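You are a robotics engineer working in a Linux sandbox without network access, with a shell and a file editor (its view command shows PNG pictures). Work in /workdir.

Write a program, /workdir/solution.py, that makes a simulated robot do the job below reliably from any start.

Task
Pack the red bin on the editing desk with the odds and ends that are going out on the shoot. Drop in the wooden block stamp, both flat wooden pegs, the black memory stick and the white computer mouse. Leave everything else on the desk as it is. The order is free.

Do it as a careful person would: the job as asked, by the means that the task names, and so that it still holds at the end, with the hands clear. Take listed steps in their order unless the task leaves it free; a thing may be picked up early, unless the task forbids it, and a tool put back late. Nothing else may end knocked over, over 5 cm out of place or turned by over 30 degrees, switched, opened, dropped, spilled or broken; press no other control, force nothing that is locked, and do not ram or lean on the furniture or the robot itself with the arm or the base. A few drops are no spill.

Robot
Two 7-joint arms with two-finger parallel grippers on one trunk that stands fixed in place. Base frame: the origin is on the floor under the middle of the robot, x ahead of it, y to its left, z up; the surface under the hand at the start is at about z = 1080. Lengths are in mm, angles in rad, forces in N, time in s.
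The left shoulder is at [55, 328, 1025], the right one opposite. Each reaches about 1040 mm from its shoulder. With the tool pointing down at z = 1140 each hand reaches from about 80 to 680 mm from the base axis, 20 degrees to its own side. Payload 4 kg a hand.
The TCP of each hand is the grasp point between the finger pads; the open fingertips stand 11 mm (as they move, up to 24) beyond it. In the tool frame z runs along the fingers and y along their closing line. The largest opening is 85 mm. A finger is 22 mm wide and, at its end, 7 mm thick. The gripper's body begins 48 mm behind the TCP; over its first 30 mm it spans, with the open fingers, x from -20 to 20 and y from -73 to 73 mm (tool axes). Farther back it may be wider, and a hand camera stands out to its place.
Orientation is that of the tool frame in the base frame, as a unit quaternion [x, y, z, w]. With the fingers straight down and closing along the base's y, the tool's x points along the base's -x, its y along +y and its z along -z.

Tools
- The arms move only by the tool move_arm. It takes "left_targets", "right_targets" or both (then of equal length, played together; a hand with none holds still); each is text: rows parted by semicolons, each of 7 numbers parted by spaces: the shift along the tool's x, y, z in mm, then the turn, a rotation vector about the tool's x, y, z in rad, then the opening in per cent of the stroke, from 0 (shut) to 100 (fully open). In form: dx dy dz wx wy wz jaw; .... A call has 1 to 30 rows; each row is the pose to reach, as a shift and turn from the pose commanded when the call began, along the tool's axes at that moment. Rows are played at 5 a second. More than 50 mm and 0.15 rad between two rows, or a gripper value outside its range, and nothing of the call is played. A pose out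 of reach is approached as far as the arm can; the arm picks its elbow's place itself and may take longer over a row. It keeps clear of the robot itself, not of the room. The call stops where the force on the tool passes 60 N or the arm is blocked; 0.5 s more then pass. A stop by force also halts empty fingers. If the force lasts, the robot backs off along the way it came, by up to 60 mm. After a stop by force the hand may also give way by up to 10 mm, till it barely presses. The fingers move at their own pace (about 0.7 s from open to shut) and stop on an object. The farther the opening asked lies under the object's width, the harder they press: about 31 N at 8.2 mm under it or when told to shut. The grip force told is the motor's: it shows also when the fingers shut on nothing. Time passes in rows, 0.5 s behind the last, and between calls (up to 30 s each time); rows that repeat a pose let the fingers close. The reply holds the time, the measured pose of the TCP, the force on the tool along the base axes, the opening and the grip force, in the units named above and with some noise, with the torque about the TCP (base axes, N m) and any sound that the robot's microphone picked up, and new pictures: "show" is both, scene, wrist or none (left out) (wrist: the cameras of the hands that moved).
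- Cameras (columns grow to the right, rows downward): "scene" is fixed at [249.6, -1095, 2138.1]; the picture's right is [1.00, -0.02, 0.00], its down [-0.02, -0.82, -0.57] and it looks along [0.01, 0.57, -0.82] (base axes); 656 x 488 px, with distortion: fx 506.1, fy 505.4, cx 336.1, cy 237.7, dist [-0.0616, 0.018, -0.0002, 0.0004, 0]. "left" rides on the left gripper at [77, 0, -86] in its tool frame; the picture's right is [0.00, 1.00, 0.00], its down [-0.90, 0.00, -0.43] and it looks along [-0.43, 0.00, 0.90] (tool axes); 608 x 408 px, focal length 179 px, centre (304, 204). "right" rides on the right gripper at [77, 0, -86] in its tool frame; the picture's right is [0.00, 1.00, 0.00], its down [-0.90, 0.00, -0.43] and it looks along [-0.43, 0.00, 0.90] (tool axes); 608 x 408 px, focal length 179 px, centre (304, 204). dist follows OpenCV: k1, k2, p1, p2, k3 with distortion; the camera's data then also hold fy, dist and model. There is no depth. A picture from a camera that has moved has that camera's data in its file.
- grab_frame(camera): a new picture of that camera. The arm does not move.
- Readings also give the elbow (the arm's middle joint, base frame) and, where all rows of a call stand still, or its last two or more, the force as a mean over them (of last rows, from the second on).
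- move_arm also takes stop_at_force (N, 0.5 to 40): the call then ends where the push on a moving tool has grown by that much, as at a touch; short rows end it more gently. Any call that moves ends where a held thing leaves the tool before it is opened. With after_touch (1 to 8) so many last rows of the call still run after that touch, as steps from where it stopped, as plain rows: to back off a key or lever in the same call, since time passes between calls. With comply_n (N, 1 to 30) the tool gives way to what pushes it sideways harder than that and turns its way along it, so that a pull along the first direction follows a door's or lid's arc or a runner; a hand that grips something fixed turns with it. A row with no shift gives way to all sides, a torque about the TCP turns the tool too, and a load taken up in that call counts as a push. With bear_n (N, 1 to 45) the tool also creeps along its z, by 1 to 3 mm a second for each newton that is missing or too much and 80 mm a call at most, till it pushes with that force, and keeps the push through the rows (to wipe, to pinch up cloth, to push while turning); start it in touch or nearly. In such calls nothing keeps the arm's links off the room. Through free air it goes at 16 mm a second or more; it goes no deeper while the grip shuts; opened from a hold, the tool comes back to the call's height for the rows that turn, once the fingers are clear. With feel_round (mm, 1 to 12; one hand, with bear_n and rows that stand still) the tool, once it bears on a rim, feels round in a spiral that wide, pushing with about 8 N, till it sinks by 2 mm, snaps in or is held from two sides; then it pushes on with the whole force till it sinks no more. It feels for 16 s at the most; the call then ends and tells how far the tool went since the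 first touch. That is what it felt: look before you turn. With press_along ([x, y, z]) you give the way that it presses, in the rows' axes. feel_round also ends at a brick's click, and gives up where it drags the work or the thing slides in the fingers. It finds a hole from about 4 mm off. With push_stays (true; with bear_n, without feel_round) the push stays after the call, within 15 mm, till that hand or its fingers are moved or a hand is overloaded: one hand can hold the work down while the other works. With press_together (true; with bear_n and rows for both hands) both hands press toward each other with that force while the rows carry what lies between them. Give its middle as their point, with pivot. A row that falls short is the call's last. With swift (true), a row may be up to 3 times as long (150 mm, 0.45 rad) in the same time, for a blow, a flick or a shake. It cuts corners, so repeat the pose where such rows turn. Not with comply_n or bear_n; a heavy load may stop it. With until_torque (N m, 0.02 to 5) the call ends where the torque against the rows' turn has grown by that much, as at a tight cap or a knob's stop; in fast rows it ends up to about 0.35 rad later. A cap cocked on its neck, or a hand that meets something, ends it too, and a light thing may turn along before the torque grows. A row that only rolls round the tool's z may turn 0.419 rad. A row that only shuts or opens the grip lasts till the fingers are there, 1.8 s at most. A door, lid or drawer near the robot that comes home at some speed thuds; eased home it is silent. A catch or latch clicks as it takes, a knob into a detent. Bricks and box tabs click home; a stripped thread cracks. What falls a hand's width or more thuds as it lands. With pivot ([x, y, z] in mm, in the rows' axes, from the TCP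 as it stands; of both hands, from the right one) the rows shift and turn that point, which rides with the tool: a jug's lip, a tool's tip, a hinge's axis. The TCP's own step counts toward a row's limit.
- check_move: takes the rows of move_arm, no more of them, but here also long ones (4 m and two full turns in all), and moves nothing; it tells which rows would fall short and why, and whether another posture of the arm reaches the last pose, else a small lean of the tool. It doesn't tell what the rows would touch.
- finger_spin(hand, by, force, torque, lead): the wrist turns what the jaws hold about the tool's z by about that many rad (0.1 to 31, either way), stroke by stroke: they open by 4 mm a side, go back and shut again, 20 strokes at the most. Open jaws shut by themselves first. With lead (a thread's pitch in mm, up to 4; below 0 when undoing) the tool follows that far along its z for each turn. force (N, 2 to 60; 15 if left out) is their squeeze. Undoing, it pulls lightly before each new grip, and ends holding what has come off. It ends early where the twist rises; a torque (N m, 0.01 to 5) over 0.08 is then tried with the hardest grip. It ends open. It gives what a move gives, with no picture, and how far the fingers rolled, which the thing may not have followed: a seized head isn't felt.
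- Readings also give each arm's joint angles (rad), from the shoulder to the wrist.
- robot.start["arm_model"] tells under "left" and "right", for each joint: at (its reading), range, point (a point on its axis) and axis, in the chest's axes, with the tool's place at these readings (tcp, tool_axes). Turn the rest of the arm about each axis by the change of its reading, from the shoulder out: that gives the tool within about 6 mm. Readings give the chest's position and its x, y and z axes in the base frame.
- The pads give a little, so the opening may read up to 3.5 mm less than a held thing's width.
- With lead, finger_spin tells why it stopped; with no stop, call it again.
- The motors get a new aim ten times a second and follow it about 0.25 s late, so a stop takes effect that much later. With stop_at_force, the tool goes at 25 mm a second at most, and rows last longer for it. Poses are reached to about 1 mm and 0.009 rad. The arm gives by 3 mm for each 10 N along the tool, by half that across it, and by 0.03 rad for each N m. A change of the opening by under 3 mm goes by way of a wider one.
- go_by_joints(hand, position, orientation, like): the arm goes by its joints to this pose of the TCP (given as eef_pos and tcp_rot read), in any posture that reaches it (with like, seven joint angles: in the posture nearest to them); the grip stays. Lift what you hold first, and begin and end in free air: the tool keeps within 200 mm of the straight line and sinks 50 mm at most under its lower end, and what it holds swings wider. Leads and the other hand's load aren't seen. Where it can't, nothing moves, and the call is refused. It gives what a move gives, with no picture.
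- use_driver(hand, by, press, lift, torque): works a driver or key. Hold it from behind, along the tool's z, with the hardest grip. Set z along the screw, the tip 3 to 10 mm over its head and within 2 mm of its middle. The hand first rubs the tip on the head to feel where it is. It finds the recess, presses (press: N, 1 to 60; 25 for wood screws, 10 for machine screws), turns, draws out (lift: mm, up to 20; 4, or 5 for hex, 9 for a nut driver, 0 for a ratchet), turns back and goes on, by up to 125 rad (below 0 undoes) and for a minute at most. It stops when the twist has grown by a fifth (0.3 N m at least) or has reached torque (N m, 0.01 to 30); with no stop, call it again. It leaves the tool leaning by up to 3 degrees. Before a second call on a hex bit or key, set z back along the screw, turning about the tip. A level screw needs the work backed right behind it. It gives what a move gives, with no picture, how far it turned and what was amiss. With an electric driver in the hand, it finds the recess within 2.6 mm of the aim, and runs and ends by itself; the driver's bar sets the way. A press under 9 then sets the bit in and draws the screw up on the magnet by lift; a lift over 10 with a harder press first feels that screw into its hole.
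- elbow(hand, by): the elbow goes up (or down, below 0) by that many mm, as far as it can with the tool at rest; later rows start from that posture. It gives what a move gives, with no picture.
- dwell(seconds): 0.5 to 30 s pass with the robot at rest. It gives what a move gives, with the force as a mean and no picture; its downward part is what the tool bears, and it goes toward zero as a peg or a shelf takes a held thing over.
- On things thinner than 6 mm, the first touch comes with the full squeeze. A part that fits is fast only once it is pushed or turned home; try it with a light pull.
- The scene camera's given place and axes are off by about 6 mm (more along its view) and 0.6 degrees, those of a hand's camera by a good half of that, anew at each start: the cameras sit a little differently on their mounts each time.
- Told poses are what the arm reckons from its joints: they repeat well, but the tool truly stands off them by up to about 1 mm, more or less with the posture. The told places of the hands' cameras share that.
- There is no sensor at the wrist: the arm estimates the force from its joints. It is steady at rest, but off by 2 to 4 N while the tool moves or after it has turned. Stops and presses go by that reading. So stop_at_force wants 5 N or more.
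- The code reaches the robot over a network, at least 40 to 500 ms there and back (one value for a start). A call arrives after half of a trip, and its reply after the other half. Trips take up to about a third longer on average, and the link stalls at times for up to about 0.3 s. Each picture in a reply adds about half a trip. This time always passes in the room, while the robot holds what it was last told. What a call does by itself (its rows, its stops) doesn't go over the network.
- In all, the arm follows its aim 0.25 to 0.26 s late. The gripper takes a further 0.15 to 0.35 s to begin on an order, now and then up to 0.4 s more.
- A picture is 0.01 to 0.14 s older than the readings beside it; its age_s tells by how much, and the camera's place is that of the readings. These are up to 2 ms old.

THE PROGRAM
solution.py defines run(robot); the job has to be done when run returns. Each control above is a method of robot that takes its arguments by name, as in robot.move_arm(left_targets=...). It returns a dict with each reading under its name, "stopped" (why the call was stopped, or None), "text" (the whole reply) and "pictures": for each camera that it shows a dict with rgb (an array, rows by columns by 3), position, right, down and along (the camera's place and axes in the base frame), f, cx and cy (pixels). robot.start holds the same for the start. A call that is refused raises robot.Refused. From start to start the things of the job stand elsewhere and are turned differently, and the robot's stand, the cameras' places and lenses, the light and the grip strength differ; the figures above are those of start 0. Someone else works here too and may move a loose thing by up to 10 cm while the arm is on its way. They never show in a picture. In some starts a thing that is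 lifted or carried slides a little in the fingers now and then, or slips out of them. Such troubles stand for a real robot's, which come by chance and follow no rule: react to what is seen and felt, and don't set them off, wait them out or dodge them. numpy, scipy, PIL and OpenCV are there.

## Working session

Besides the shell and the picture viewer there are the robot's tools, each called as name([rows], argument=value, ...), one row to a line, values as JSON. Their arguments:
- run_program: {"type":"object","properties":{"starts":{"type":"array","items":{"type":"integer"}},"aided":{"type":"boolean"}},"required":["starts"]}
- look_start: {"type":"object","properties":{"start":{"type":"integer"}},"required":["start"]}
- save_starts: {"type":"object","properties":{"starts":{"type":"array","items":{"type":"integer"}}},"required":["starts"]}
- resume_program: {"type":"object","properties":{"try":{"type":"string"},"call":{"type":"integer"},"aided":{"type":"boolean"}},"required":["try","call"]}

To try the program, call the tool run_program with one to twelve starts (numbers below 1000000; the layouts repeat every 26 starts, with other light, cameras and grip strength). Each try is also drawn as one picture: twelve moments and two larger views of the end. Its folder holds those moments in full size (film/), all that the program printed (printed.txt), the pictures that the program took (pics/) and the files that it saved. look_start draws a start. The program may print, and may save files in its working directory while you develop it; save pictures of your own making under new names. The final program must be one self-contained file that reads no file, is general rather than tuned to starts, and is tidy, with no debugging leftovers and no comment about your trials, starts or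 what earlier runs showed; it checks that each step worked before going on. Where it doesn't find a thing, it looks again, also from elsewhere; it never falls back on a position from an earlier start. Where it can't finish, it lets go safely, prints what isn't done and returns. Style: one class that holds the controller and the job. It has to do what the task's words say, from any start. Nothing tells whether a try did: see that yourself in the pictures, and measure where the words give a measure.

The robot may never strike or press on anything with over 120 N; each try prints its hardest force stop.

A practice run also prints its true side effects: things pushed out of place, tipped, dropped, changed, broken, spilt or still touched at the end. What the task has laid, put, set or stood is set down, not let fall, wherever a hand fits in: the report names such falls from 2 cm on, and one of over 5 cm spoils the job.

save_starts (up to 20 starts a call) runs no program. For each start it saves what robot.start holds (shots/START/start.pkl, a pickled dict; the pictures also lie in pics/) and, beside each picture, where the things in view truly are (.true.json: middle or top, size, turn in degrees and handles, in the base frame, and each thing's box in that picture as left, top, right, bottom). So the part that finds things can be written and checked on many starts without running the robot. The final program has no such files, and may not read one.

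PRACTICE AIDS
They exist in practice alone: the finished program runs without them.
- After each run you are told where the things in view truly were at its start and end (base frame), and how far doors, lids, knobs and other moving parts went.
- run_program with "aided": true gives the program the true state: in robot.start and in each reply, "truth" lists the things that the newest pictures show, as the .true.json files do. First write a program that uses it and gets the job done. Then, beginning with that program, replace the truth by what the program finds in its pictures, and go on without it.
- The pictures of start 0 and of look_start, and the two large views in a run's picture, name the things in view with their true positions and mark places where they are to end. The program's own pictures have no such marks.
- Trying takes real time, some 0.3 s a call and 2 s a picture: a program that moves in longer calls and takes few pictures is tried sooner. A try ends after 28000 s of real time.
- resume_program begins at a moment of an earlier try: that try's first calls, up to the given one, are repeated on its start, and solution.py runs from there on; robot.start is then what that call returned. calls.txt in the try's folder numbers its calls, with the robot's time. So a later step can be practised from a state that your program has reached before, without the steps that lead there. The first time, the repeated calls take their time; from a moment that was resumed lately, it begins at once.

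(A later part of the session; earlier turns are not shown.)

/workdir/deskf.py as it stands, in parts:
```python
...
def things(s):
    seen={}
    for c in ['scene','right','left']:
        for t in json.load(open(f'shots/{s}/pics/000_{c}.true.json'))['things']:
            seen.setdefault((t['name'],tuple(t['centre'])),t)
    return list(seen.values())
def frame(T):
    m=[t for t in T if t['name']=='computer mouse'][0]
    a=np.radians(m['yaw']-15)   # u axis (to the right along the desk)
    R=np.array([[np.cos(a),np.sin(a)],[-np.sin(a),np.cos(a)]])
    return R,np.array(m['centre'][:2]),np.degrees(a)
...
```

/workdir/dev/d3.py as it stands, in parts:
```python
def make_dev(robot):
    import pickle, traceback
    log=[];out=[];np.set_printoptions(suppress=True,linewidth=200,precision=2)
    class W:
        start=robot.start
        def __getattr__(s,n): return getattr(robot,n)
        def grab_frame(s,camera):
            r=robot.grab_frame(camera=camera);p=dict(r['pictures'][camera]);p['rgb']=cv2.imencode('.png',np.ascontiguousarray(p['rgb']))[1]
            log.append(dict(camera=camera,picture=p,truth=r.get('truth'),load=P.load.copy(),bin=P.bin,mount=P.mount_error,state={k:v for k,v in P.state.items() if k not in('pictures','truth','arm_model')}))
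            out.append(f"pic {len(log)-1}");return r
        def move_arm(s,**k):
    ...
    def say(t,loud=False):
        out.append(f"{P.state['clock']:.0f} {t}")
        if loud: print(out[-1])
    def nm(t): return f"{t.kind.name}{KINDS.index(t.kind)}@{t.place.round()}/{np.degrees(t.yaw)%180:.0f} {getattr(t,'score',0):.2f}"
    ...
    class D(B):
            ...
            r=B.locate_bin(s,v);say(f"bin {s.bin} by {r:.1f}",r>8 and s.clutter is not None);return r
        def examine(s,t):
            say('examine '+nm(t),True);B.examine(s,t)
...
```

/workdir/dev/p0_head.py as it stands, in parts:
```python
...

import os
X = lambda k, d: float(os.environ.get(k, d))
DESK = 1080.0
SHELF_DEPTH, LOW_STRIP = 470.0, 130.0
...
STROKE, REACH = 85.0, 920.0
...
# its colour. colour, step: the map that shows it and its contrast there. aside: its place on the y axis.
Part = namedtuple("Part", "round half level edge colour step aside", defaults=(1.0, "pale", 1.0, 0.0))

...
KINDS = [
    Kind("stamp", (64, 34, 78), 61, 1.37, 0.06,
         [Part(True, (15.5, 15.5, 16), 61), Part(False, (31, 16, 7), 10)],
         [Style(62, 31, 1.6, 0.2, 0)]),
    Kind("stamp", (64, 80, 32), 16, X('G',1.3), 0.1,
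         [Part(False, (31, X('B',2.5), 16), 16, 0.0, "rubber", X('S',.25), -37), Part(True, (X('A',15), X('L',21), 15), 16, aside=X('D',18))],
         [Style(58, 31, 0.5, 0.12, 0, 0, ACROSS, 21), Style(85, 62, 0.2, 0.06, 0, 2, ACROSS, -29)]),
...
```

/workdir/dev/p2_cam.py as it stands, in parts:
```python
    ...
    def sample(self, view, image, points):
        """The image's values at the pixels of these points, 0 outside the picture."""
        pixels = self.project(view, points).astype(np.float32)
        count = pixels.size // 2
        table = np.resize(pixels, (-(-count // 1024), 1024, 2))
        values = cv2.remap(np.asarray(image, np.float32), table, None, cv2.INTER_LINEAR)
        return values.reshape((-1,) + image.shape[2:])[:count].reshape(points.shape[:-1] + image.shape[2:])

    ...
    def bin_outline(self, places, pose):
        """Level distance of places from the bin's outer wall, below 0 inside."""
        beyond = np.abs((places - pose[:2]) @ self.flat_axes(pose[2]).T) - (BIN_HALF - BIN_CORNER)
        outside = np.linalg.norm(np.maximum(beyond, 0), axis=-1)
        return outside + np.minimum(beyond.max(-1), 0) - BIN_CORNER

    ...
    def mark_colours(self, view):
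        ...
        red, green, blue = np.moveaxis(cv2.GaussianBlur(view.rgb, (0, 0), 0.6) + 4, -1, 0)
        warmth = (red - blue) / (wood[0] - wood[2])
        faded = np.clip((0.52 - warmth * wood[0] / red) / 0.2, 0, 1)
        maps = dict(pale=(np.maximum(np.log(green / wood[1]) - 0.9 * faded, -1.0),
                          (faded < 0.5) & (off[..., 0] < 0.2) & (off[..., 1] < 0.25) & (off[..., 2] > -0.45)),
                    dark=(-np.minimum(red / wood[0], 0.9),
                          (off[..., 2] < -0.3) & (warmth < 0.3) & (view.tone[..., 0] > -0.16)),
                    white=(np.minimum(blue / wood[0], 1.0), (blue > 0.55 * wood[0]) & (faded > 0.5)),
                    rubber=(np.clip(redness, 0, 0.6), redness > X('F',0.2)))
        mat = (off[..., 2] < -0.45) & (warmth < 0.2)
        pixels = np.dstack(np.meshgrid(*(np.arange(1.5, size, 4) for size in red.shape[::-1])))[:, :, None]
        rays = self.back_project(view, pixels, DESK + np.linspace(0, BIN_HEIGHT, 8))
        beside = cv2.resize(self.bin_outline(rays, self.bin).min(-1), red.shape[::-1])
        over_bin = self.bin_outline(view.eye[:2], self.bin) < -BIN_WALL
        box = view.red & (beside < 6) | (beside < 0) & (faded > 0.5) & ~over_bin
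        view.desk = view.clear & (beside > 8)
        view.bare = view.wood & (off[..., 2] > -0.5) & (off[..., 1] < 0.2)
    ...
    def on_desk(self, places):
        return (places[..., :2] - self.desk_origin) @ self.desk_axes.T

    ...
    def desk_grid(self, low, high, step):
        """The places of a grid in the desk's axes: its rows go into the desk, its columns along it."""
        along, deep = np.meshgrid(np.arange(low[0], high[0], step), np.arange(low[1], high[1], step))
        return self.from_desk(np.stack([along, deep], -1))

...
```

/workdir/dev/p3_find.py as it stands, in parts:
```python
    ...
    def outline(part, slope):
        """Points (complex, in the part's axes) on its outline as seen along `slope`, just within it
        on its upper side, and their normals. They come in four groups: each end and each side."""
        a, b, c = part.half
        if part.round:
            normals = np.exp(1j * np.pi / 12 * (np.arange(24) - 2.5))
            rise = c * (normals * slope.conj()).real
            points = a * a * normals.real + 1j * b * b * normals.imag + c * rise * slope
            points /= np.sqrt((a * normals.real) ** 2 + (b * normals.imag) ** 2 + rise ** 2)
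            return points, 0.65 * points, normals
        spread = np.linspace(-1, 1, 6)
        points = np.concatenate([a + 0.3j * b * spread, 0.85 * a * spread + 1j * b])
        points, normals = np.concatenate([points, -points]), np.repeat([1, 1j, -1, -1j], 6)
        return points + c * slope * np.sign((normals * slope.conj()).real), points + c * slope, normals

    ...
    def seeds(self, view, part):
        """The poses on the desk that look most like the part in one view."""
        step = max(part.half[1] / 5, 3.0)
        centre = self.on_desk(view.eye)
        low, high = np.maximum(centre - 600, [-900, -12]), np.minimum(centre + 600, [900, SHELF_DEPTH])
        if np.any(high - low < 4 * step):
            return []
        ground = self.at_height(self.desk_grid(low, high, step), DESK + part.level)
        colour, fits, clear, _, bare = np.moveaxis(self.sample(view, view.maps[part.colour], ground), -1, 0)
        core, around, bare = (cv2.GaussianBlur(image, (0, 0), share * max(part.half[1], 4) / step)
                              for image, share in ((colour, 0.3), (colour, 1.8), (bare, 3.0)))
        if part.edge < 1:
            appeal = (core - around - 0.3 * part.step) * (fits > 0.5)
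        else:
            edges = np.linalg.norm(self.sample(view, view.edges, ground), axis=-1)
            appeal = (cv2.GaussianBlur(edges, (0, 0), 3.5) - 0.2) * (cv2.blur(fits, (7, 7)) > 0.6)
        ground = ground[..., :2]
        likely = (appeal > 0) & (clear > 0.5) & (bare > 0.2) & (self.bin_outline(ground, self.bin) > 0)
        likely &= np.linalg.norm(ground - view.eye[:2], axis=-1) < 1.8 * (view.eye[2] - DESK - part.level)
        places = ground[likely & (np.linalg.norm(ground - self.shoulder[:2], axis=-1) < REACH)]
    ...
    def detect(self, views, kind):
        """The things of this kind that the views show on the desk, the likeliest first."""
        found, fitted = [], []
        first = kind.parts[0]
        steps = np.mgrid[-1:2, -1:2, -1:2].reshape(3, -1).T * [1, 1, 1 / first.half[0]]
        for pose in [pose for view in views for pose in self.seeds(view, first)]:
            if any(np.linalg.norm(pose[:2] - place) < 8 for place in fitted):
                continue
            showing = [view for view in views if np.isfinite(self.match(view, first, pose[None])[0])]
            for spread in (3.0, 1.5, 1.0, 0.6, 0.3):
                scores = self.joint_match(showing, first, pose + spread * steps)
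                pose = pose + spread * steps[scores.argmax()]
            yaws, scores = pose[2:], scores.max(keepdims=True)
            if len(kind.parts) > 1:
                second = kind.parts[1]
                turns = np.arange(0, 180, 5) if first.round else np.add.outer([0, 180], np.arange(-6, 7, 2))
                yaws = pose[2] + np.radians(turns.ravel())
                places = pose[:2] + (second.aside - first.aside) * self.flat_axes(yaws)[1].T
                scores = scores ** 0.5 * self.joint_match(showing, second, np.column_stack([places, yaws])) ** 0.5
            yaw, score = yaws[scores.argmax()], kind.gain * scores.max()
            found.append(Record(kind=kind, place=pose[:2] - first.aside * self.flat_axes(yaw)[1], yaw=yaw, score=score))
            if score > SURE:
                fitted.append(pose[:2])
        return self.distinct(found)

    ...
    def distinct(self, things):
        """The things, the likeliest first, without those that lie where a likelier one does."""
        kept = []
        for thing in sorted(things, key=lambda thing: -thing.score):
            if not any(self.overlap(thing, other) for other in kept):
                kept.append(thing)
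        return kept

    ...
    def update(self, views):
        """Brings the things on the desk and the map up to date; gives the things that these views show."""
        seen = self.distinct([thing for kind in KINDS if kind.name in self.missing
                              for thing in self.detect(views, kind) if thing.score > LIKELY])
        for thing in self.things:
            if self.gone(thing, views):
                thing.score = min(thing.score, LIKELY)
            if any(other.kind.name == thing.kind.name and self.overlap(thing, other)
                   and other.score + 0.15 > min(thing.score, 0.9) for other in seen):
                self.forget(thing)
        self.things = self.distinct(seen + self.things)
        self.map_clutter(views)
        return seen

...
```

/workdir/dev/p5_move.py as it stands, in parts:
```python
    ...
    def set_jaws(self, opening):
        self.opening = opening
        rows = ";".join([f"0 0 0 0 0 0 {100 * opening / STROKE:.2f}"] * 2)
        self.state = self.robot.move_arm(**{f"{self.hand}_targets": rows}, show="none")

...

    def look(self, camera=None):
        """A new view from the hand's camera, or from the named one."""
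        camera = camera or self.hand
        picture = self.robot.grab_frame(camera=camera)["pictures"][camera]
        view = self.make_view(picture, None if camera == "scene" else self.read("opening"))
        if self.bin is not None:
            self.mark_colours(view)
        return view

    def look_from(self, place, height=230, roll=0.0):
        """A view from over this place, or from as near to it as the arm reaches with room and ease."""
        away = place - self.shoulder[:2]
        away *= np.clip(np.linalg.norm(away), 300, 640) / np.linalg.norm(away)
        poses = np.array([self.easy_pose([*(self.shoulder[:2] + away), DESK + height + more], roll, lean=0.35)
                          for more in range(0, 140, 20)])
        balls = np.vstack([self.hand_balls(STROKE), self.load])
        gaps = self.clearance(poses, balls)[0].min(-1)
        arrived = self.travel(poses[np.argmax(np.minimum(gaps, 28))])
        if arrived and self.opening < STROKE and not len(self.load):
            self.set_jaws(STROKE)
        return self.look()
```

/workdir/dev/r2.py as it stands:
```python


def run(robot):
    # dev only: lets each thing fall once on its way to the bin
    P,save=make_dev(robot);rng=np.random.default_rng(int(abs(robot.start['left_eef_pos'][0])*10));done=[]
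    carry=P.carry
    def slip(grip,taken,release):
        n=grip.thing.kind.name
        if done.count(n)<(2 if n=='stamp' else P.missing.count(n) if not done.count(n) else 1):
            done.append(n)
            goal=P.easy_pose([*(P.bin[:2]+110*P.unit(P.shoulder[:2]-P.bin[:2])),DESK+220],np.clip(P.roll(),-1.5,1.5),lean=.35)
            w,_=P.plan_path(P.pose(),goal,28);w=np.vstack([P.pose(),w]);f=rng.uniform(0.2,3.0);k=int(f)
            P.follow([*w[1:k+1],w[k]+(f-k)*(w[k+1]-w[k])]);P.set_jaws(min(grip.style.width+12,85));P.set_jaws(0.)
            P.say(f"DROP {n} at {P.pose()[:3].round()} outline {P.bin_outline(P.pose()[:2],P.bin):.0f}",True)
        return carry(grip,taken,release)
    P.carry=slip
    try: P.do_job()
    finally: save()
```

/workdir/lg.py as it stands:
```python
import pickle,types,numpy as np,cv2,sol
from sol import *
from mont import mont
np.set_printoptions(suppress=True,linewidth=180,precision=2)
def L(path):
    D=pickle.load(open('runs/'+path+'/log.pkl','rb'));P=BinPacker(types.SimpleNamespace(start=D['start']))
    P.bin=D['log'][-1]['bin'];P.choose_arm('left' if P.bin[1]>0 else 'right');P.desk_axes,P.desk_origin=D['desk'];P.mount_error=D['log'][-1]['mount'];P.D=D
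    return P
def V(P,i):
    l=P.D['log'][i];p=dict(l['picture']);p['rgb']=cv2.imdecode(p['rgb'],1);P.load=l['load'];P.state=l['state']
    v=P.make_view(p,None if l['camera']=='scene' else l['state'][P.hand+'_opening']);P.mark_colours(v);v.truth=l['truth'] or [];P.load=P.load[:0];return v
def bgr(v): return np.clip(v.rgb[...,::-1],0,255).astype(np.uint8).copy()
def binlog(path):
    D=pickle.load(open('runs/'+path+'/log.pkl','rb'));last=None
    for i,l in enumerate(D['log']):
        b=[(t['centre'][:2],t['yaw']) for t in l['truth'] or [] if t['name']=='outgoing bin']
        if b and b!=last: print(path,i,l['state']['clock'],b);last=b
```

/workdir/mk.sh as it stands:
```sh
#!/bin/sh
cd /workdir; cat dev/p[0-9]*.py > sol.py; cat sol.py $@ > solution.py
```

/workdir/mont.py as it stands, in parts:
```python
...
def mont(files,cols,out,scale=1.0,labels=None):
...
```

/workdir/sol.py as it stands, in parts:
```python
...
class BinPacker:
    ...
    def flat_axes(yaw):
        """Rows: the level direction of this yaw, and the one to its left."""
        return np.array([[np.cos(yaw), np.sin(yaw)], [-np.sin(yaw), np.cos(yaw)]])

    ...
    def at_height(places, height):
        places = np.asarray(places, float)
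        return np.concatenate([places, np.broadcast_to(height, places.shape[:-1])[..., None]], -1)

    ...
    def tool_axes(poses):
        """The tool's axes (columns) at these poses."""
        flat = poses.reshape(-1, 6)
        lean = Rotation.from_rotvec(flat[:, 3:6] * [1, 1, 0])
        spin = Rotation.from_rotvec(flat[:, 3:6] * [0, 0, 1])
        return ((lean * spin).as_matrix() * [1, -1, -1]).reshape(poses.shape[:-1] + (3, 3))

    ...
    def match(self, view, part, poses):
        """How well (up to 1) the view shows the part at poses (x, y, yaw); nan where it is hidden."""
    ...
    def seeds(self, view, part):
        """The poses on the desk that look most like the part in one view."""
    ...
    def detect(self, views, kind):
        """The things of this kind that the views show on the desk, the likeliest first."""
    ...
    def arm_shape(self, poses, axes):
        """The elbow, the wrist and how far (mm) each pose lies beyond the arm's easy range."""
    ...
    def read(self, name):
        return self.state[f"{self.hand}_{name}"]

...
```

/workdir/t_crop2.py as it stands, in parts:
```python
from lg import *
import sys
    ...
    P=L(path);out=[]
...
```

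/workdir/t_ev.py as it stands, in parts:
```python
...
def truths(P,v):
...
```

View /workdir/v/a.png

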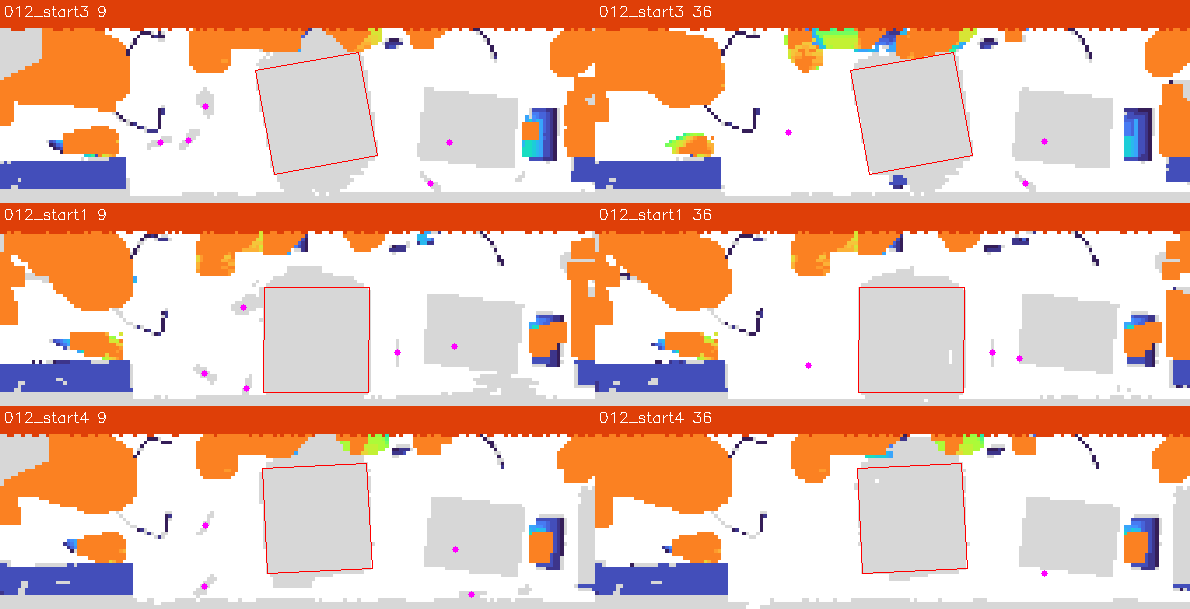

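```bash
cd /workdir && cat > t_ly.py <<'E'
from t_ev import *
import pickle
def data():
    out=[]
    for p in ['012_start1','012_start2','012_start3','012_start4']+sys.argv[1:]:
        P=L(p)
        for i,l in enumerate(P.D['log'][:66]):
            if l['camera']=='scene' or not any(t['name']=='archive stamp' and t['centre'][2]<1110 and P.bin_outline(np.array(t['centre'][:2]),P.bin)>0 for t in l['truth'] or []): continue
            v=V(P,i);T=[t for t in truths(P,v) if t[0]==1]
            _,c,yaw,t=T[0];sl=np.linalg.norm(v.eye[:2]-c[:2])/(v.eye[2]-DESK-16)
            if sl<.9 and i%2: yield P,p,i,v,c,yaw,sl
if __name__=='__main__':
  ims=[];lab=[]
  for P,p,i,v,c,yaw,sl in data():
    k=KINDS[1];s=[]
    for pt in k.parts:
        pose=np.array([*(c[:2]+pt.aside*P.flat_axes(yaw)[1]),yaw]);g=np.mgrid[-4:5,-4:5,-1:2].reshape(3,-1).T*[1,1,.05]
        m=P.match(v,pt,pose+g);j=np.nan_to_num(m).argmax();s.append((m[j],g[j,:2]@P.flat_axes(yaw).T))
    sd=P.seeds(v,k.parts[0]);ok=any(np.linalg.norm(x[:2]-(c[:2]-37*P.flat_axes(yaw)[1]))<10 for x in sd)
    rel=((v.eye[:2]-c[:2])@P.flat_axes(yaw).T/(v.eye[2]-DESK-16)).round(1)
    print(p[4:],i,rel,round(v.eye[2]-DESK),' '.join(f"{a:.2f} {b.round()}" for a,b in s),ok)
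    if len(ims)<48:
        g=P.at_height(c[:2]+np.moveaxis(np.mgrid[-65:65:1.,-65:65:1.],0,-1)[...,::-1]@P.flat_axes(yaw),DESK+16)
        ims+=[P.sample(v,v.rgb,g)[...,::-1].astype(np.uint8).copy(),cv2.cvtColor((P.sample(v,v.maps['rubber'],g)[...,0]*420).astype(np.uint8),8)];lab+=[f'{p[-1]} {i}','']
  mont(ims,8,'v/a.png',labels=lab)
E
python3 t_ly.py
```

```text
start1 27 [-0.3  0.2] 307 0.91 [-3.  0.] 0.55 [-2.  0.] True
start1 29 [-0.2  0.5] 310 0.82 [-2.  1.] 0.58 [-2.  0.] False
start1 31 [-0.8 -0.1] 311 nan [-4.  4.] nan [-4.  4.] False
start1 37 [ 0.1 -0.1] 307 0.87 [ 1. -1.] 0.67 [-1. -1.] True
start1 39 [ 0.  -0.1] 310 0.87 [-0. -2.] 0.62 [-1. -1.] True
start1 41 [-0.  -0.5] 219 0.94 [-0. -3.] 0.64 [-2.  0.] True
start1 43 [-0.8  0.2] 162 0.75 [-4.  0.] 0.52 [-0. -1.] False
start1 45 [ 0.3 -0. ] 215 0.95 [ 3. -0.] 0.78 [-1. -1.] True
start1 47 [-0.1  0.3] 300 0.85 [-1.  0.] 0.58 [-2. -1.] False
start2 29 [-0.  -0.3] 307 0.95 [-1. -1.] 0.28 [2. 2.] True
start2 31 [-0.5 -0.3] 307 0.92 [-4. -2.] 0.34 [1. 3.] True
start2 33 [ 0.3 -0.2] 306 0.94 [ 4. -0.] 0.21 [3. 1.] True
start2 35 [-0.4  0.3] 206 0.83 [-1.  2.] 0.36 [ 4. -0.] False
start2 37 [-0.8 -0.2] 309 0.34 [-1. -2.] -0.00 [ 4. -4.] True
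start2 39 [-0.2 -0.2] 307 0.94 [-3. -1.] 0.25 [1. 2.] True
start2 41 [-0.4  0.2] 375 0.22 [-3.  1.] 0.31 [ 1. -0.] False
start2 43 [0.8 0.3] 328 0.62 [4. 3.] 0.48 [3. 1.] False
start2 45 [-0.7 -0.3] 209 0.69 [-4. -3.] nan [ 4. -4.] True
start2 47 [0.8 0.3] 329 0.40 [4. 3.] 0.58 [ 3. -0.] False
start2 49 [-0.4  0.4] 200 0.63 [-1.  3.] 0.36 [3. 1.] False
start2 51 [-0.4  0.2] 305 0.70 [-3.  2.] nan [ 4. -4.] False
start2 53 [-0.4  0.3] 201 0.76 [-2.  2.] 0.40 [0. 2.] False
start2 55 [-0.2  0.5] 307 0.18 [-1.  3.] 0.35 [1. 3.] False
start2 57 [-0.2 -0.2] 309 0.95 [-2.  0.] 0.33 [3. 2.] True
start2 59 [0.2 0.5] 306 0.41 [2. 3.] 0.34 [1. 4.] False
start2 61 [-0.1  0.1] 238 0.87 [-1.  2.] 0.40 [0. 1.] False
start2 63 [-0.6 -0.3] 239 0.72 [-4. -1.] nan [ 4. -4.] True
start3 15 [-0.3 -0.7] 342 0.96 [-2. -4.] 0.25 [-2. -1.] True
start3 17 [ 0.5 -0.1] 300 0.84 [ 4. -0.] 0.33 [ 1. -0.] True
start3 19 [-0.2 -0.1] 381 0.84 [-0. -1.] 0.29 [-0.  1.] True
start3 21 [ 0.3 -0.6] 341 0.92 [ 4. -3.] 0.11 [ 0. -1.] True
start3 23 [-0.5 -0.6] 408 nan [-5.  2.] nan [-5.  2.] False
start3 27 [0.1 0.1] 339 0.86 [1. 2.] 0.35 [ 2. -0.] True
start3 29 [0.2 0.6] 361 nan [-5.  2.] nan [-5.  2.] False
start3 31 [-0.2 -0.1] 380 0.82 [-1. -0.] 0.28 [-1.  2.] True
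start3 33 [0.6 0.2] 196 0.88 [4. 2.] 0.32 [0. 0.] False
start3 35 [-0.3 -0.8] 321 0.84 [-1. -5.] 0.20 [-2.  0.] False
start3 39 [-0.3 -0.8] 322 0.85 [-1. -5.] 0.18 [-2. -1.] False
start4 41 [ 0.1 -0.3] 303 0.78 [0. 4.] 0.35 [3. 5.] True
start4 43 [ 0.5 -0.3] 305 0.83 [-3.  3.] nan [3. 5.] True
start4 45 [-0.5  0.1] 304 nan [3. 5.] nan [3. 5.] False
start4 47 [ 0.4 -0.4] 176 0.52 [-4.  3.] 0.26 [ 2. -4.] True
start4 49 [-0.5 -0.2] 303 0.82 [3. 4.] 0.46 [-2. -5.] True
start4 51 [ 0.3 -0.3] 304 0.83 [-2.  4.] 0.46 [3. 5.] True
start4 53 [-0.4  0.1] 305 0.65 [4. 2.] nan [3. 5.] False
start4 55 [-0.1 -0.1] 305 0.91 [-2.  0.] 0.47 [1. 1.] True
start4 57 [ 0.3 -0.2] 305 0.79 [-3.  2.] 0.48 [3. 5.] True
start4 59 [-0.4  0. ] 301 0.96 [3. 2.] 0.44 [-0.  1.] True
start4 61 [-0.2 -0.1] 295 0.70 [-0.  1.] 0.43 [-1.  2.] True
start4 63 [-0.  -0.1] 303 0.69 [-0.  2.] 0.38 [-0.  2.] True
start4 65 [ 0.2 -0.2] 303 0.78 [-1.  3.] 0.49 [3. 5.] True
```

View /workdir/v/a.png

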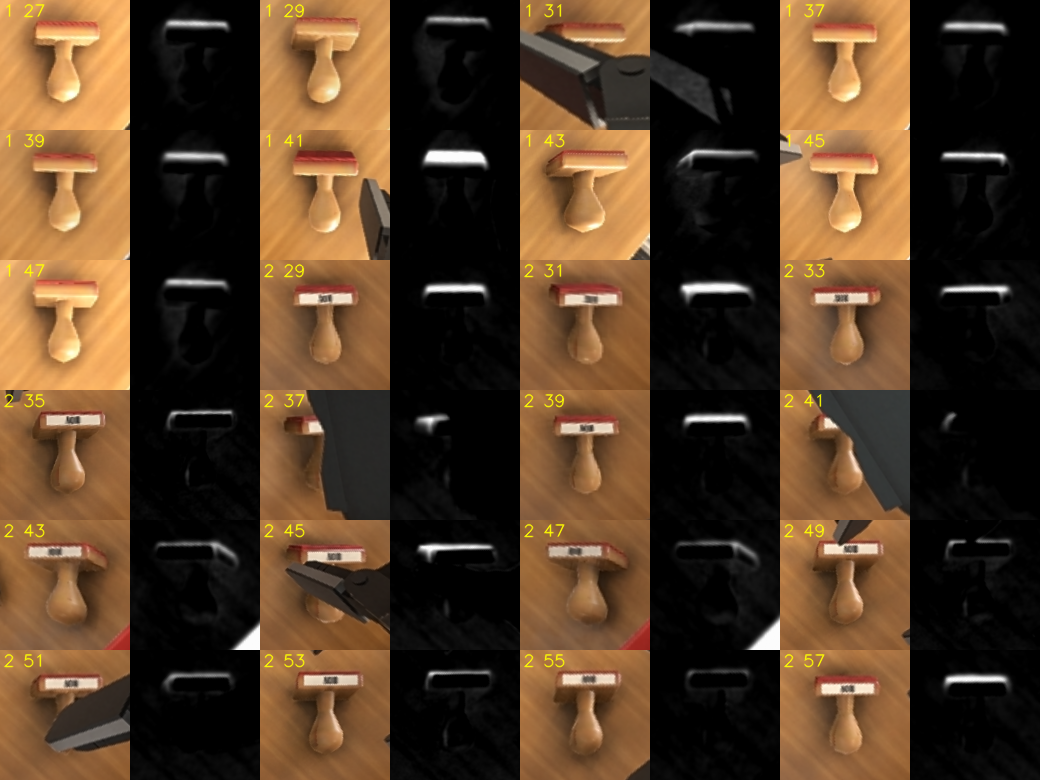

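```bash
cd /workdir && python3 - <<'E'
def sub(f,a,b,n=1):
    s=open(f).read();assert s.count(a)==n,(f,a,s.count(a));open(f,'w').write(s.replace(a,b))
h='dev/p0_head.py'
sub(h,'''Part = namedtuple("Part", "round half level edge colour step aside", defaults=(1.0, "pale", 1.0, 0.0))''',
'''# neck: the length of the neck that a round part runs out into.
Part = namedtuple("Part", "round half level edge colour step aside neck", defaults=(1.0, "pale", 1.0, 0.0, 0.0))''')
sub(h,"Part(True, (X('A',15), X('L',21), 15), 16, aside=X('D',18))","Part(True, (X('A',15), X('L',16), 15), 16, X('E',1), 'pale', X('T',.15), X('D',22), X('K',30))")
p='dev/p3_find.py'
sub(p,"""            rise = c * (normals * slope.conj()).real
""","""            down = np.clip(-1.4 * normals.imag - 0.4, 0, 1) * (part.neck > 0)
            normals = np.where(down > 0, 0.96 * np.sign(normals.real) - 0.27j, normals)
            rise = c * (normals * slope.conj()).real
""")
sub(p,"""            points /= np.sqrt((a * normals.real) ** 2 + (b * normals.imag) ** 2 + rise ** 2)
            return points, 0.65 * points, normals
""","""            points *= (1 - 0.52 * down) / np.sqrt((a * normals.real) ** 2 + (b * normals.imag) ** 2 + rise ** 2)
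            return points - 1j * part.neck * down, 0.65 * points - 1j * part.neck * down, normals
""")
sub(p,"""        ground = self.at_height(self.desk_grid(low, high, step), DESK + part.level)
""","""        top = part.level if part.round else part.level + part.half[2]
        ground = self.at_height(self.desk_grid(low, high, step), DESK + top)
""")
E
./mk.sh dev/d3.py dev/r2.py; cat > /tmp/a.py <<'E'
import sys; sys.path.insert(0,'/workdir')
from t_ly import *
D=list(data());k=KINDS[1]
def ev(**kw):
    pt=k.parts[1]._replace(**kw);r={};fl=[]
    for P,p,i,v,c,yaw,sl in D:
        pose=np.array([*(c[:2]+pt.aside*P.flat_axes(yaw)[1]),yaw]);g=np.mgrid[-3:4,-3:4,0:1].reshape(3,-1).T*[1,1,.05]
        m=P.match(v,pt,pose+g)
        if np.isfinite(m).any(): r.setdefault(p[-1],[]).append(np.nanmax(m))
        pose=np.array([*(c[:2]+(-74-pt.aside)*P.flat_axes(yaw)[1]),yaw+np.pi]);fl.append(np.nanmax(np.nan_to_num(P.match(v,pt,pose+g))))
    print(kw,{a:np.percentile(b,[20,50]).round(2).tolist() for a,b in r.items()},'flip',np.sort(fl)[-3:])
ev()
for e in(.7,.5,.3):
    for s in(.08,.15): ev(edge=e,step=s)
for h in((14,15,14),(16,17,16),(15,17.5,15)): ev(half=h,edge=.6,step=.1)
for n in(24,36): ev(neck=n,edge=.6,step=.1)
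E
python3 /tmp/a.py
```

```text
{} {'1': [0.95, 1.0], '2': [0.71, 0.83], '3': [0.72, 0.75], '4': [0.7, 0.79]} flip [0.19 0.22 0.28]
{'edge': 0.7, 'step': 0.08} {'1': [0.94, 1.0], '2': [0.8, 0.88], '3': [0.72, 0.77], '4': [0.76, 0.85]} flip [0.18 0.19 0.27]
{'edge': 0.7, 'step': 0.15} {'1': [0.92, 0.98], '2': [0.79, 0.86], '3': [0.7, 0.75], '4': [0.74, 0.84]} flip [0.17 0.19 0.26]
{'edge': 0.5, 'step': 0.08} {'1': [0.94, 0.99], '2': [0.85, 0.91], '3': [0.72, 0.78], '4': [0.8, 0.89]} flip [0.22 0.24 0.25]
{'edge': 0.5, 'step': 0.15} {'1': [0.9, 0.98], '2': [0.82, 0.88], '3': [0.7, 0.75], '4': [0.78, 0.89]} flip [0.2  0.21 0.23]
{'edge': 0.3, 'step': 0.08} {'1': [0.94, 1.0], '2': [0.91, 0.94], '3': [0.72, 0.79], '4': [0.84, 0.93]} flip [0.29 0.31 0.32]
{'edge': 0.3, 'step': 0.15} {'1': [0.88, 0.98], '2': [0.87, 0.91], '3': [0.69, 0.75], '4': [0.82, 0.93]} flip [0.2  0.24 0.27]
{'half': (14, 15, 14), 'edge': 0.6, 'step': 0.1} {'1': [0.89, 0.97], '2': [0.78, 0.85], '3': [0.76, 0.8], '4': [0.76, 0.9]} flip [0.2  0.21 0.24]
{'half': (16, 17, 16), 'edge': 0.6, 'step': 0.1} {'1': [0.94, 0.99], '2': [0.82, 0.9], '3': [0.67, 0.73], '4': [0.74, 0.83]} flip [0.19 0.21 0.25]
{'half': (15, 17.5, 15), 'edge': 0.6, 'step': 0.1} {'1': [0.94, 0.99], '2': [0.82, 0.88], '3': [0.7, 0.77], '4': [0.74, 0.84]} flip [0.2  0.2  0.25]
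{'neck': 24, 'edge': 0.6, 'step': 0.1} {'1': [0.93, 0.99], '2': [0.81, 0.89], '3': [0.73, 0.76], '4': [0.85, 0.88]} flip [0.18 0.25 0.27]
{'neck': 36, 'edge': 0.6, 'step': 0.1} {'1': [0.9, 0.97], '2': [0.82, 0.89], '3': [0.66, 0.7], '4': [0.55, 0.66]} flip [0.17 0.21 0.26]
```

```bash
cd /workdir && sed -i "s/Part(True, (X('A',15), X('L',16), 15), 16, X('E',1), 'pale', X('T',.15), X('D',22), X('K',30))/Part(True, (15, 16, 15), 16, 0.5, \"pale\", 0.08, 22, 27)/" dev/p0_head.py && ./mk.sh dev/d3.py dev/r2.py; export OMP_NUM_THREADS=1; python3 t_ev.py 0,1 011 012 010_start2; S=.15 F=.14 python3 t_ev.py 1 011 012 010_start2
```

```text
0 52 pct 5/20/50 [0.19 0.59 0.74] close [0.57 0.72 0.73 0.76 0.78 0.8 ] err90 [ 2.18  2.31 15.36] close max [ 2.43  2.36 11.22]
  worst [('1111', 0, 0.74, 373, 0.0), ('121', 0, 0.86, 370, 0.0), ('121', 5, 0.72, 341, 0.0), ('1111', 10, 0.78, 333, 0.35), ('123', 13, 0.55, 302, 0.44)]
  false 50 [(0.94, '121', 44, 'on1'), (0.92, '121', 48, 'on1'), (0.86, '121', 42, 'on1'), (0.85, '121', 37, 'on1'), (0.79, '124', 57, 'on1')]
  false 1 [(0.52, '1139', 17, [-187, 36])]
1 87 pct 5/20/50 [0.   0.79 1.02] close [0.   0.   0.35 0.59 0.81 0.86] err90 [3.7  4.8  6.68] close max [13.79  4.58 29.13]
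  worst [('121', 40, 0.33, 311, 0.0), ('122', 37, 0.8, 309, 0.0), ('122', 40, 0.38, 305, 0.0), ('122', 41, 0.46, 375, 0.0), ('122', 49, 0.55, 200, 0.0)]
1 87 pct 5/20/50 [0.   0.84 1.1 ] close [0.   0.   0.6  0.83 0.85 0.91] err90 [3.69 4.85 6.78] close max [ 5.49  5.93 12.8 ]
  worst [('121', 40, 0.33, 311, 0.0), ('122', 37, 0.8, 309, 0.0), ('122', 41, 0.46, 375, 0.0), ('122', 51, 0.44, 305, 0.0), ('122', 63, 0.64, 239, 0.0)]
  false 1 [(0.7, '1021', 9, 'on0')]
  false 1 [(0.53, '123', 55, [284, 461])]
```

```bash
cd /workdir && python3 - <<'E'
def sub(f,a,b,n=1):
    s=open(f).read();assert s.count(a)==n,(f,a,s.count(a));open(f,'w').write(s.replace(a,b))
h='dev/p0_head.py'
sub(h,"X('G',1.3)","1.4");sub(h,"X('B',2.5)","2.5");sub(h,"X('S',.25)","0.2")
sub('dev/p2_cam.py',"X('F',0.2)","0.16")
sub('dev/p3_find.py',"other.kind.name == thing.kind.name and self.overlap","other.kind is thing.kind and self.overlap")
E
./mk.sh dev/d3.py dev/r2.py; cat > /tmp/a.py <<'E'
import sys; sys.path.insert(0,'/workdir')
from t_ev import *
D=[]
for p in sorted(os.path.basename(os.path.dirname(p)) for g in('009','010','011','012') for p in glob.glob(f'runs/{g}*/log.pkl')):
    P=L(p)
    for i,l in enumerate(P.D['log'][:30]):
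        T=[t for t in l['truth'] or [] if t['name']=='archive stamp' and 1117<t['centre'][2]<1121]
        if l['camera']=='scene' or not T: continue
        c=np.array(T[0]['centre']);e=np.array(l['picture']['position'])
        if np.linalg.norm(e[:2]-c[:2])/(e[2]-DESK-61)<.7:
            v=V(P,i);v.maps={'pale':v.maps['pale']};v.rgb=v.tone=None
            D.append((P,p,i,v,c,np.radians(T[0]['yaw'])))
print(len(D))
g=np.mgrid[-3:4,-3:4,0:1].reshape(3,-1).T*[1,1,.05];rng=np.random.default_rng(0)
far=np.column_stack([rng.uniform(-200,200,(1500,2)),rng.uniform(0,3,1500)]);far=far[np.hypot(*far[:,:2].T)>50]
def ev(n,**kw):
    pt=KINDS[0].parts[n]._replace(**kw);r=[];fl=[]
    for P,p,i,v,c,yaw in D:
        m=P.match(v,pt,np.array([*c[:2],yaw])+g)
        if np.isfinite(m).any(): r.append(np.nanmax(m))
        fl.append(np.nan_to_num(P.match(v,pt,far+[*c[:2],0])).max())
    print(n,kw,np.percentile(r,[0,5,20,50]).round(2),'false',np.percentile(fl,[50,90,100]).round(2))
for n in(0,1):
    ev(n)
    for e in(.7,.4): ev(n,edge=e,step=.1)
for h,l in(((15,15,17),61),((15,15,15),62),((14.5,14.5,16),60)): ev(0,half=h,level=l)
for h,l in(((31,16,9),10),((30,15,7),11),((30,15,9),9),((31,16,5),13),((29,14,8),10)): ev(1,half=h,level=l)
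E
OMP_NUM_THREADS=1 python3 /tmp/a.py
```

```text
67
0 {} [0.42 0.47 0.55 0.7 ] false [0.3  0.37 0.48]
0 {'edge': 0.7, 'step': 0.1} [0.53 0.55 0.58 0.66] false [0.29 0.39 0.48]
0 {'edge': 0.4, 'step': 0.1} [0.16 0.41 0.59 0.74] false [0.36 0.47 0.66]
1 {} [0.2  0.32 0.42 0.6 ] false [0.3  0.41 0.5 ]
1 {'edge': 0.7, 'step': 0.1} [0.26 0.37 0.48 0.62] false [0.29 0.37 0.43]
1 {'edge': 0.4, 'step': 0.1} [0.31 0.39 0.52 0.65] false [0.32 0.42 0.53]
0 {'half': (15, 15, 17), 'level': 61} [0.41 0.48 0.53 0.69] false [0.3  0.38 0.48]
0 {'half': (15, 15, 15), 'level': 62} [0.44 0.47 0.53 0.68] false [0.29 0.38 0.5 ]
0 {'half': (14.5, 14.5, 16), 'level': 60} [0.4  0.45 0.5  0.63] false [0.29 0.39 0.55]
1 {'half': (31, 16, 9), 'level': 10} [0.21 0.32 0.43 0.57] false [0.31 0.42 0.52]
1 {'half': (30, 15, 7), 'level': 11} [0.2  0.34 0.44 0.61] false [0.3  0.39 0.51]
1 {'half': (30, 15, 9), 'level': 9} [0.2  0.35 0.43 0.6 ] false [0.31 0.44 0.53]
1 {'half': (31, 16, 5), 'level': 13} [0.23 0.32 0.44 0.6 ] false [0.3  0.38 0.47]
1 {'half': (29, 14, 8), 'level': 10} [0.15 0.34 0.41 0.59] false [0.29 0.4  0.56]
```

```bash
cd /workdir && python3 - <<'E'
def sub(f,a,b,n=1):
    s=open(f).read();assert s.count(a)==n,(f,a,s.count(a));open(f,'w').write(s.replace(a,b))
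h='dev/p0_head.py'
sub(h,"[Part(True, (15.5, 15.5, 16), 61), Part(False, (31, 16, 7), 10)]",'[Part(True, (15.5, 15.5, 16), 61, 0.75, "pale", 0.1), Part(False, (31, 16, 7), 10, 0.55, "pale", 0.1)]')
sub(h,'''Part = namedtuple("Part", "round half level edge colour step aside neck", defaults=(1.0, "pale", 1.0, 0.0, 0.0))''','''Part = namedtuple("Part", "round half level edge colour step aside neck", defaults=(0.0, 0.0))''')
sub(h,"import os\nX = lambda k, d: float(os.environ.get(k, d))\n","")
sub('dev/p3_find.py',"if part.edge < 1:","if part.edge < 0.6:")
sub('dev/p5_move.py','''        if arrived and self.opening < STROKE and not len(self.load):
            self.set_jaws(STROKE)
''','''        if arrived and not len(self.load):
            self.raise_elbow()
            if self.opening < STROKE:
                self.set_jaws(STROKE)
''')
sub('dev/p5_move.py','''    def look(self, camera''','''    def raise_elbow(self):
        """Brings an elbow that has drifted aside back to its highest place, where the plans take it to be."""
        pose = self.pose()
        if np.linalg.norm(self.arm_shape(pose, self.tool_axes(pose))[0] - self.read("elbow")) > 45:
            self.state = self.robot.elbow(hand=self.hand, by=60)

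    def look(self, camera''')
sub('dev/d3.py','''        def examine(''','''        def raise_elbow(s):
            f=lambda:(s.arm_shape(s.pose(),s.tool_axes(s.pose()))[0]-s.read('elbow')).round()
            a=f();t=s.state['clock'];B.raise_elbow(s)
            if s.state['clock']!=t: say(f"elbow {a} -> {f()} {s.state['clock']-t:.1f}s {s.state['stopped']}",True)
        def examine(''')
sub('dev/d3.py','''        if loud: print(out[-1])''','''        if loud and len(shown)<14: print(out[-1]);shown.append(1)''')
sub('dev/d3.py',"log=[];out=[];","log=[];out=[];shown=[];")
E
./mk.sh dev/d3.py dev/r2.py; export OMP_NUM_THREADS=1; python3 t_ev.py 0,2,3,4 011 012 010_start2; cat runs/01[012]*/trace.txt | grep -o 'elbow off [0-9]*' | awk '{print $3}' | sort -n | awk '{a[NR]=$1}END{print a[int(NR*.5)],a[int(NR*.9)],a[int(NR*.97)],a[NR]}'
```

```text
0 52 pct 5/20/50 [0.17 0.55 0.74] close [0.53 0.55 0.62 0.63 0.63 0.65] err90 [2.33 2.37 9.74] close max [ 3.1   3.11 10.31]
  worst [('121', 0, 0.86, 370, 0.0), ('121', 5, 0.72, 341, 0.0), ('1111', 10, 0.78, 333, 0.08), ('1111', 0, 0.74, 373, 0.24), ('1113', 8, 0.24, 345, 0.4)]
  false 21 [(0.74, '121', 42, 'on1'), (0.66, '124', 41, 'on1'), (0.66, '124', 65, 'on1'), (0.63, '121', 44, 'on1'), (0.61, '121', 28, 'on2')]
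  false 3 [(0.52, '122', 33, [-295, 1]), (0.52, '123', 19, [-266, 16]), (0.51, '123', 31, [-286, 4])]
2 86 pct 5/20/50 [0.   0.85 0.94] close [0.6  0.77 0.84 0.91 0.91 0.92] err90 [2.25 2.36 3.72] close max [3.54 2.49 4.69]
  worst [('1021', 0, 0.75, 360, 0.0), ('1113', 0, 0.88, 374, 0.0), ('1113', 7, 0.74, 344, 0.0), ('1139', 0, 0.88, 368, 0.0), ('122', 2, 0.48, 347, 0.0)]
  false 116 [(0.82, '121', 45, 'on1'), (0.77, '123', 16, 'on1'), (0.77, '123', 27, 'on1'), (0.77, '123', 32, 'on1'), (0.76, '121', 38, 'on1')]
  false 36 [(0.68, '122', 26, [-183, -3]), (0.64, '122', 52, [-196, 2]), (0.61, '1024', 14, [-317, 430]), (0.58, '122', 51, [-398, 452]), (0.57, '1111', 0, [-256, 6])]
3 97 pct 5/20/50 [0.   0.   0.77] close [0.   0.   0.   0.   0.   0.38] err90 [9.38 2.86 5.5 ] close max [10.26  4.63 14.18]
  worst [('122', 23, 0.59, 306, 0.0), ('122', 40, 0.44, 305, 0.0), ('124', 6, 0.63, 334, 0.0), ('124', 14, 0.74, 305, 0.0), ('124', 31, 0.58, 178, 0.0)]
  false 3 [(0.63, '124', 18, 'on0'), (0.6, '124', 59, 'on1'), (0.52, '124', 16, 'on0')]
  false 3 [(0.71, '123', 20, [-200, -12]), (0.56, '122', 7, [-415, -20]), (0.5, '124', 18, [-503, -7])]
4 56 pct 5/20/50 [0.7  0.83 0.96] close [0.7  0.89 0.9  0.92 0.95 0.95] err90 [2.98 1.93 5.45] close max [3.13 2.02 6.45]
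  worst [('1021', 0, 0.73, 360, 0.64), ('1024', 4, 0.52, 343, 0.67), ('124', 19, 0.69, 220, 0.7), ('122', 4, 0.51, 345, 0.7), ('1139', 4, 0.42, 426, 0.78)]
  false 1 [(0.59, '121', 4, 'on4')]
  false 9 [(0.6, '121', 39, [-619, 137]), (0.55, '124', 15, [-615, 141]), (0.54, '122', 6, [-184, -14]), (0.54, '122', 23, [-87, 467]), (0.54, '123', 25, [-635, 151])]
20 103 378 378
```

```bash
cd /workdir && cat > /tmp/a.py <<'E'
import sys; sys.path.insert(0,'/workdir')
from t_ev import *
D=[]
for p in sorted(os.path.basename(os.path.dirname(p)) for g in('009','010','011','012') for p in glob.glob(f'runs/{g}*/log.pkl')):
    P=L(p)
    for i,l in enumerate(P.D['log'][:40]):
        T=[t for t in l['truth'] or [] if t['name']=='archive stamp' and 1117<t['centre'][2]<1121]
        if l['camera']=='scene' or not T: continue
        c=np.array(T[0]['centre']);e=np.array(l['picture']['position'])
        if np.linalg.norm(e[:2]-c[:2])/(e[2]-DESK-61)<.7:
            v=V(P,i);v.maps={'pale':v.maps['pale']};v.rgb=v.tone=None
            if np.isfinite(P.match(v,KINDS[0].parts[0],np.array([[*c[:2],0]]))[0]): D.append((P,p,i,v,c,np.radians(T[0]['yaw'])))
k0=KINDS[0]
for e0,s0,e1,s1 in((1,.1,1,.1),(1,.1,.55,.1),(.85,.1,.55,.1),(.75,.1,.55,.1),(.75,.05,.55,.1),(1,.1,.75,.1)):
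    k=k0._replace(parts=[k0.parts[0]._replace(edge=e0,step=s0),k0.parts[1]._replace(edge=e1,step=s1)]);r=[];fl=[]
    for P,p,i,v,c,yaw in D:
        F=P.detect([v],k);r.append((max([f.score for f in F if np.linalg.norm(f.place-c[:2])<10]+[0]),v.eye[2]-DESK<255));fl+=[f.score for f in F if np.linalg.norm(f.place-c[:2])>30]
    r=np.array(r);print(e0,s0,e1,s1,'close',np.sort(r[r[:,1]>0,0])[:9],'far',np.percentile(r[r[:,1]==0,0],[5,20,50]),'false',np.sort(fl)[-3:])
E
OMP_NUM_THREADS=1 python3 /tmp/a.py; cat deskf.py | head -30
```

```text
1 0.1 1 0.1 close [0.57 0.73 0.76 0.78 0.78 0.8  0.81 0.81 0.81] far [0.44 0.64 0.76] false [0.46 0.46 0.5 ]
1 0.1 0.55 0.1 close [0.61 0.65 0.69 0.69 0.7  0.72 0.73 0.74 0.74] far [0.54 0.64 0.83] false [0.45 0.49 0.5 ]
0.85 0.1 0.55 0.1 close [0.58 0.63 0.63 0.64 0.64 0.66 0.66 0.67 0.71] far [0.47 0.64 0.84] false [0.44 0.45 0.48]
0.75 0.1 0.55 0.1 close [0.53 0.55 0.57 0.62 0.63 0.63 0.63 0.65 0.67] far [0.49 0.64 0.85] false [0.48 0.49 0.54]
0.75 0.05 0.55 0.1 close [0.36 0.54 0.56 0.57 0.62 0.64 0.65 0.65 0.66] far [0.55 0.7  0.86] false [0.5  0.5  0.51]
1 0.1 0.75 0.1 close [0.66 0.7  0.7  0.72 0.74 0.75 0.76 0.77 0.78] far [0.5  0.66 0.8 ] false [0.46 0.46 0.46]
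import json,pickle,glob,numpy as np,cv2
def things(s):
    seen={}
    for c in ['scene','right','left']:
        for t in json.load(open(f'shots/{s}/pics/000_{c}.true.json'))['things']:
            seen.setdefault((t['name'],tuple(t['centre'])),t)
    return list(seen.values())
def frame(T):
    m=[t for t in T if t['name']=='computer mouse'][0]
    a=np.radians(m['yaw']-15)   # u axis (to the right along the desk)
    R=np.array([[np.cos(a),np.sin(a)],[-np.sin(a),np.cos(a)]])
    return R,np.array(m['centre'][:2]),np.degrees(a)
if __name__=='__main__':
    allt={}
    img=np.full((900,1600,3),255,np.uint8)
    P=lambda p:(int(p[0]+1150),int(600-p[1]))
    for s in range(26):
        T=things(s);R,o,a=frame(T)
        f=lambda p:R@(np.array(p[:2])-o)
        b=[t for t in T if t['name']=='outgoing bin'][0]
        ba=np.radians(b['yaw']);Rb=np.array([[np.cos(ba),np.sin(ba)],[-np.sin(ba),np.cos(ba)]])
        line=f"{s:2d} base {f([0,0]).round()} sh {f([55,328 if a>-90 else -328]).round()} bin {f(b['centre']).round()} {(b['yaw']-a+45)%90-45:.0f} |"
        for t in T:
            p=f(t['centre'])
            if t['name'] in('archive stamp','wooden peg','memory stick','outgoing bin') and not (t['name']=='memory stick' and p[0]>-300):
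                q=np.abs(Rb@(np.array(t['centre'][:2])-b['centre'][:2]))-150
                if t['name']!='outgoing bin': line+=f" {t['name'].split()[1]} {p.round()} {(t['yaw']-a)%180:.0f} d{np.linalg.norm(np.maximum(q,0)):.0f};"
                col={'archive stamp':(0,128,255),'wooden peg':(0,160,0),'memory stick':(0,0,0),'outgoing bin':(150,150,255)}[t['name']]
                cv2.polylines(img,[cv2.boxPoints((P(p),t['size'][:2],-(t['yaw']-a))).astype(int)],True,col,1,cv2.LINE_AA)
            else:
```

```bash
cd /workdir && python3 - <<'E'
def sub(f,a,b,n=1):
    s=open(f).read();assert s.count(a)==n,(f,a,s.count(a));open(f,'w').write(s.replace(a,b))
h='dev/p0_head.py'
sub(h,'61, 0.75, "pale", 0.1), Part(False, (31, 16, 7), 10, 0.55,','61, 1.0, "pale", 0.1), Part(False, (31, 16, 7), 10, 0.75,')
sub(h,'61, 1.37,','61, 1.5,');sub(h,'16, 1.4,','16, 1.45,')
sub('dev/p3_find.py',"return self.distinct(found)","return self.distinct([thing for thing in found if self.on_desk(thing.place)[1] > 3])")
E
./mk.sh dev/d3.py dev/r2.py; python3 - <<'E'
from deskf import *
o=[]
for s in range(26):
    T=things(s);R,c,a=frame(T)
    o+=[(round((R@(np.array(t['centre'][:2])-c))[1]+163),s,t['name'][-5:]) for t in T if t['name'] in('wooden peg','memory stick','archive stamp')]
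print(sorted(o)[:8],sorted(o)[-1])
E
```

```text
[(20, 13, 'n peg'), (35, 4, 'n peg'), (39, 23, 'n peg'), (42, 19, 'n peg'), (45, 2, 'n peg'), (47, 3, 'n peg'), (48, 22, 'stamp'), (52, 7, 'n peg')] (465, 7, 'stick')
```

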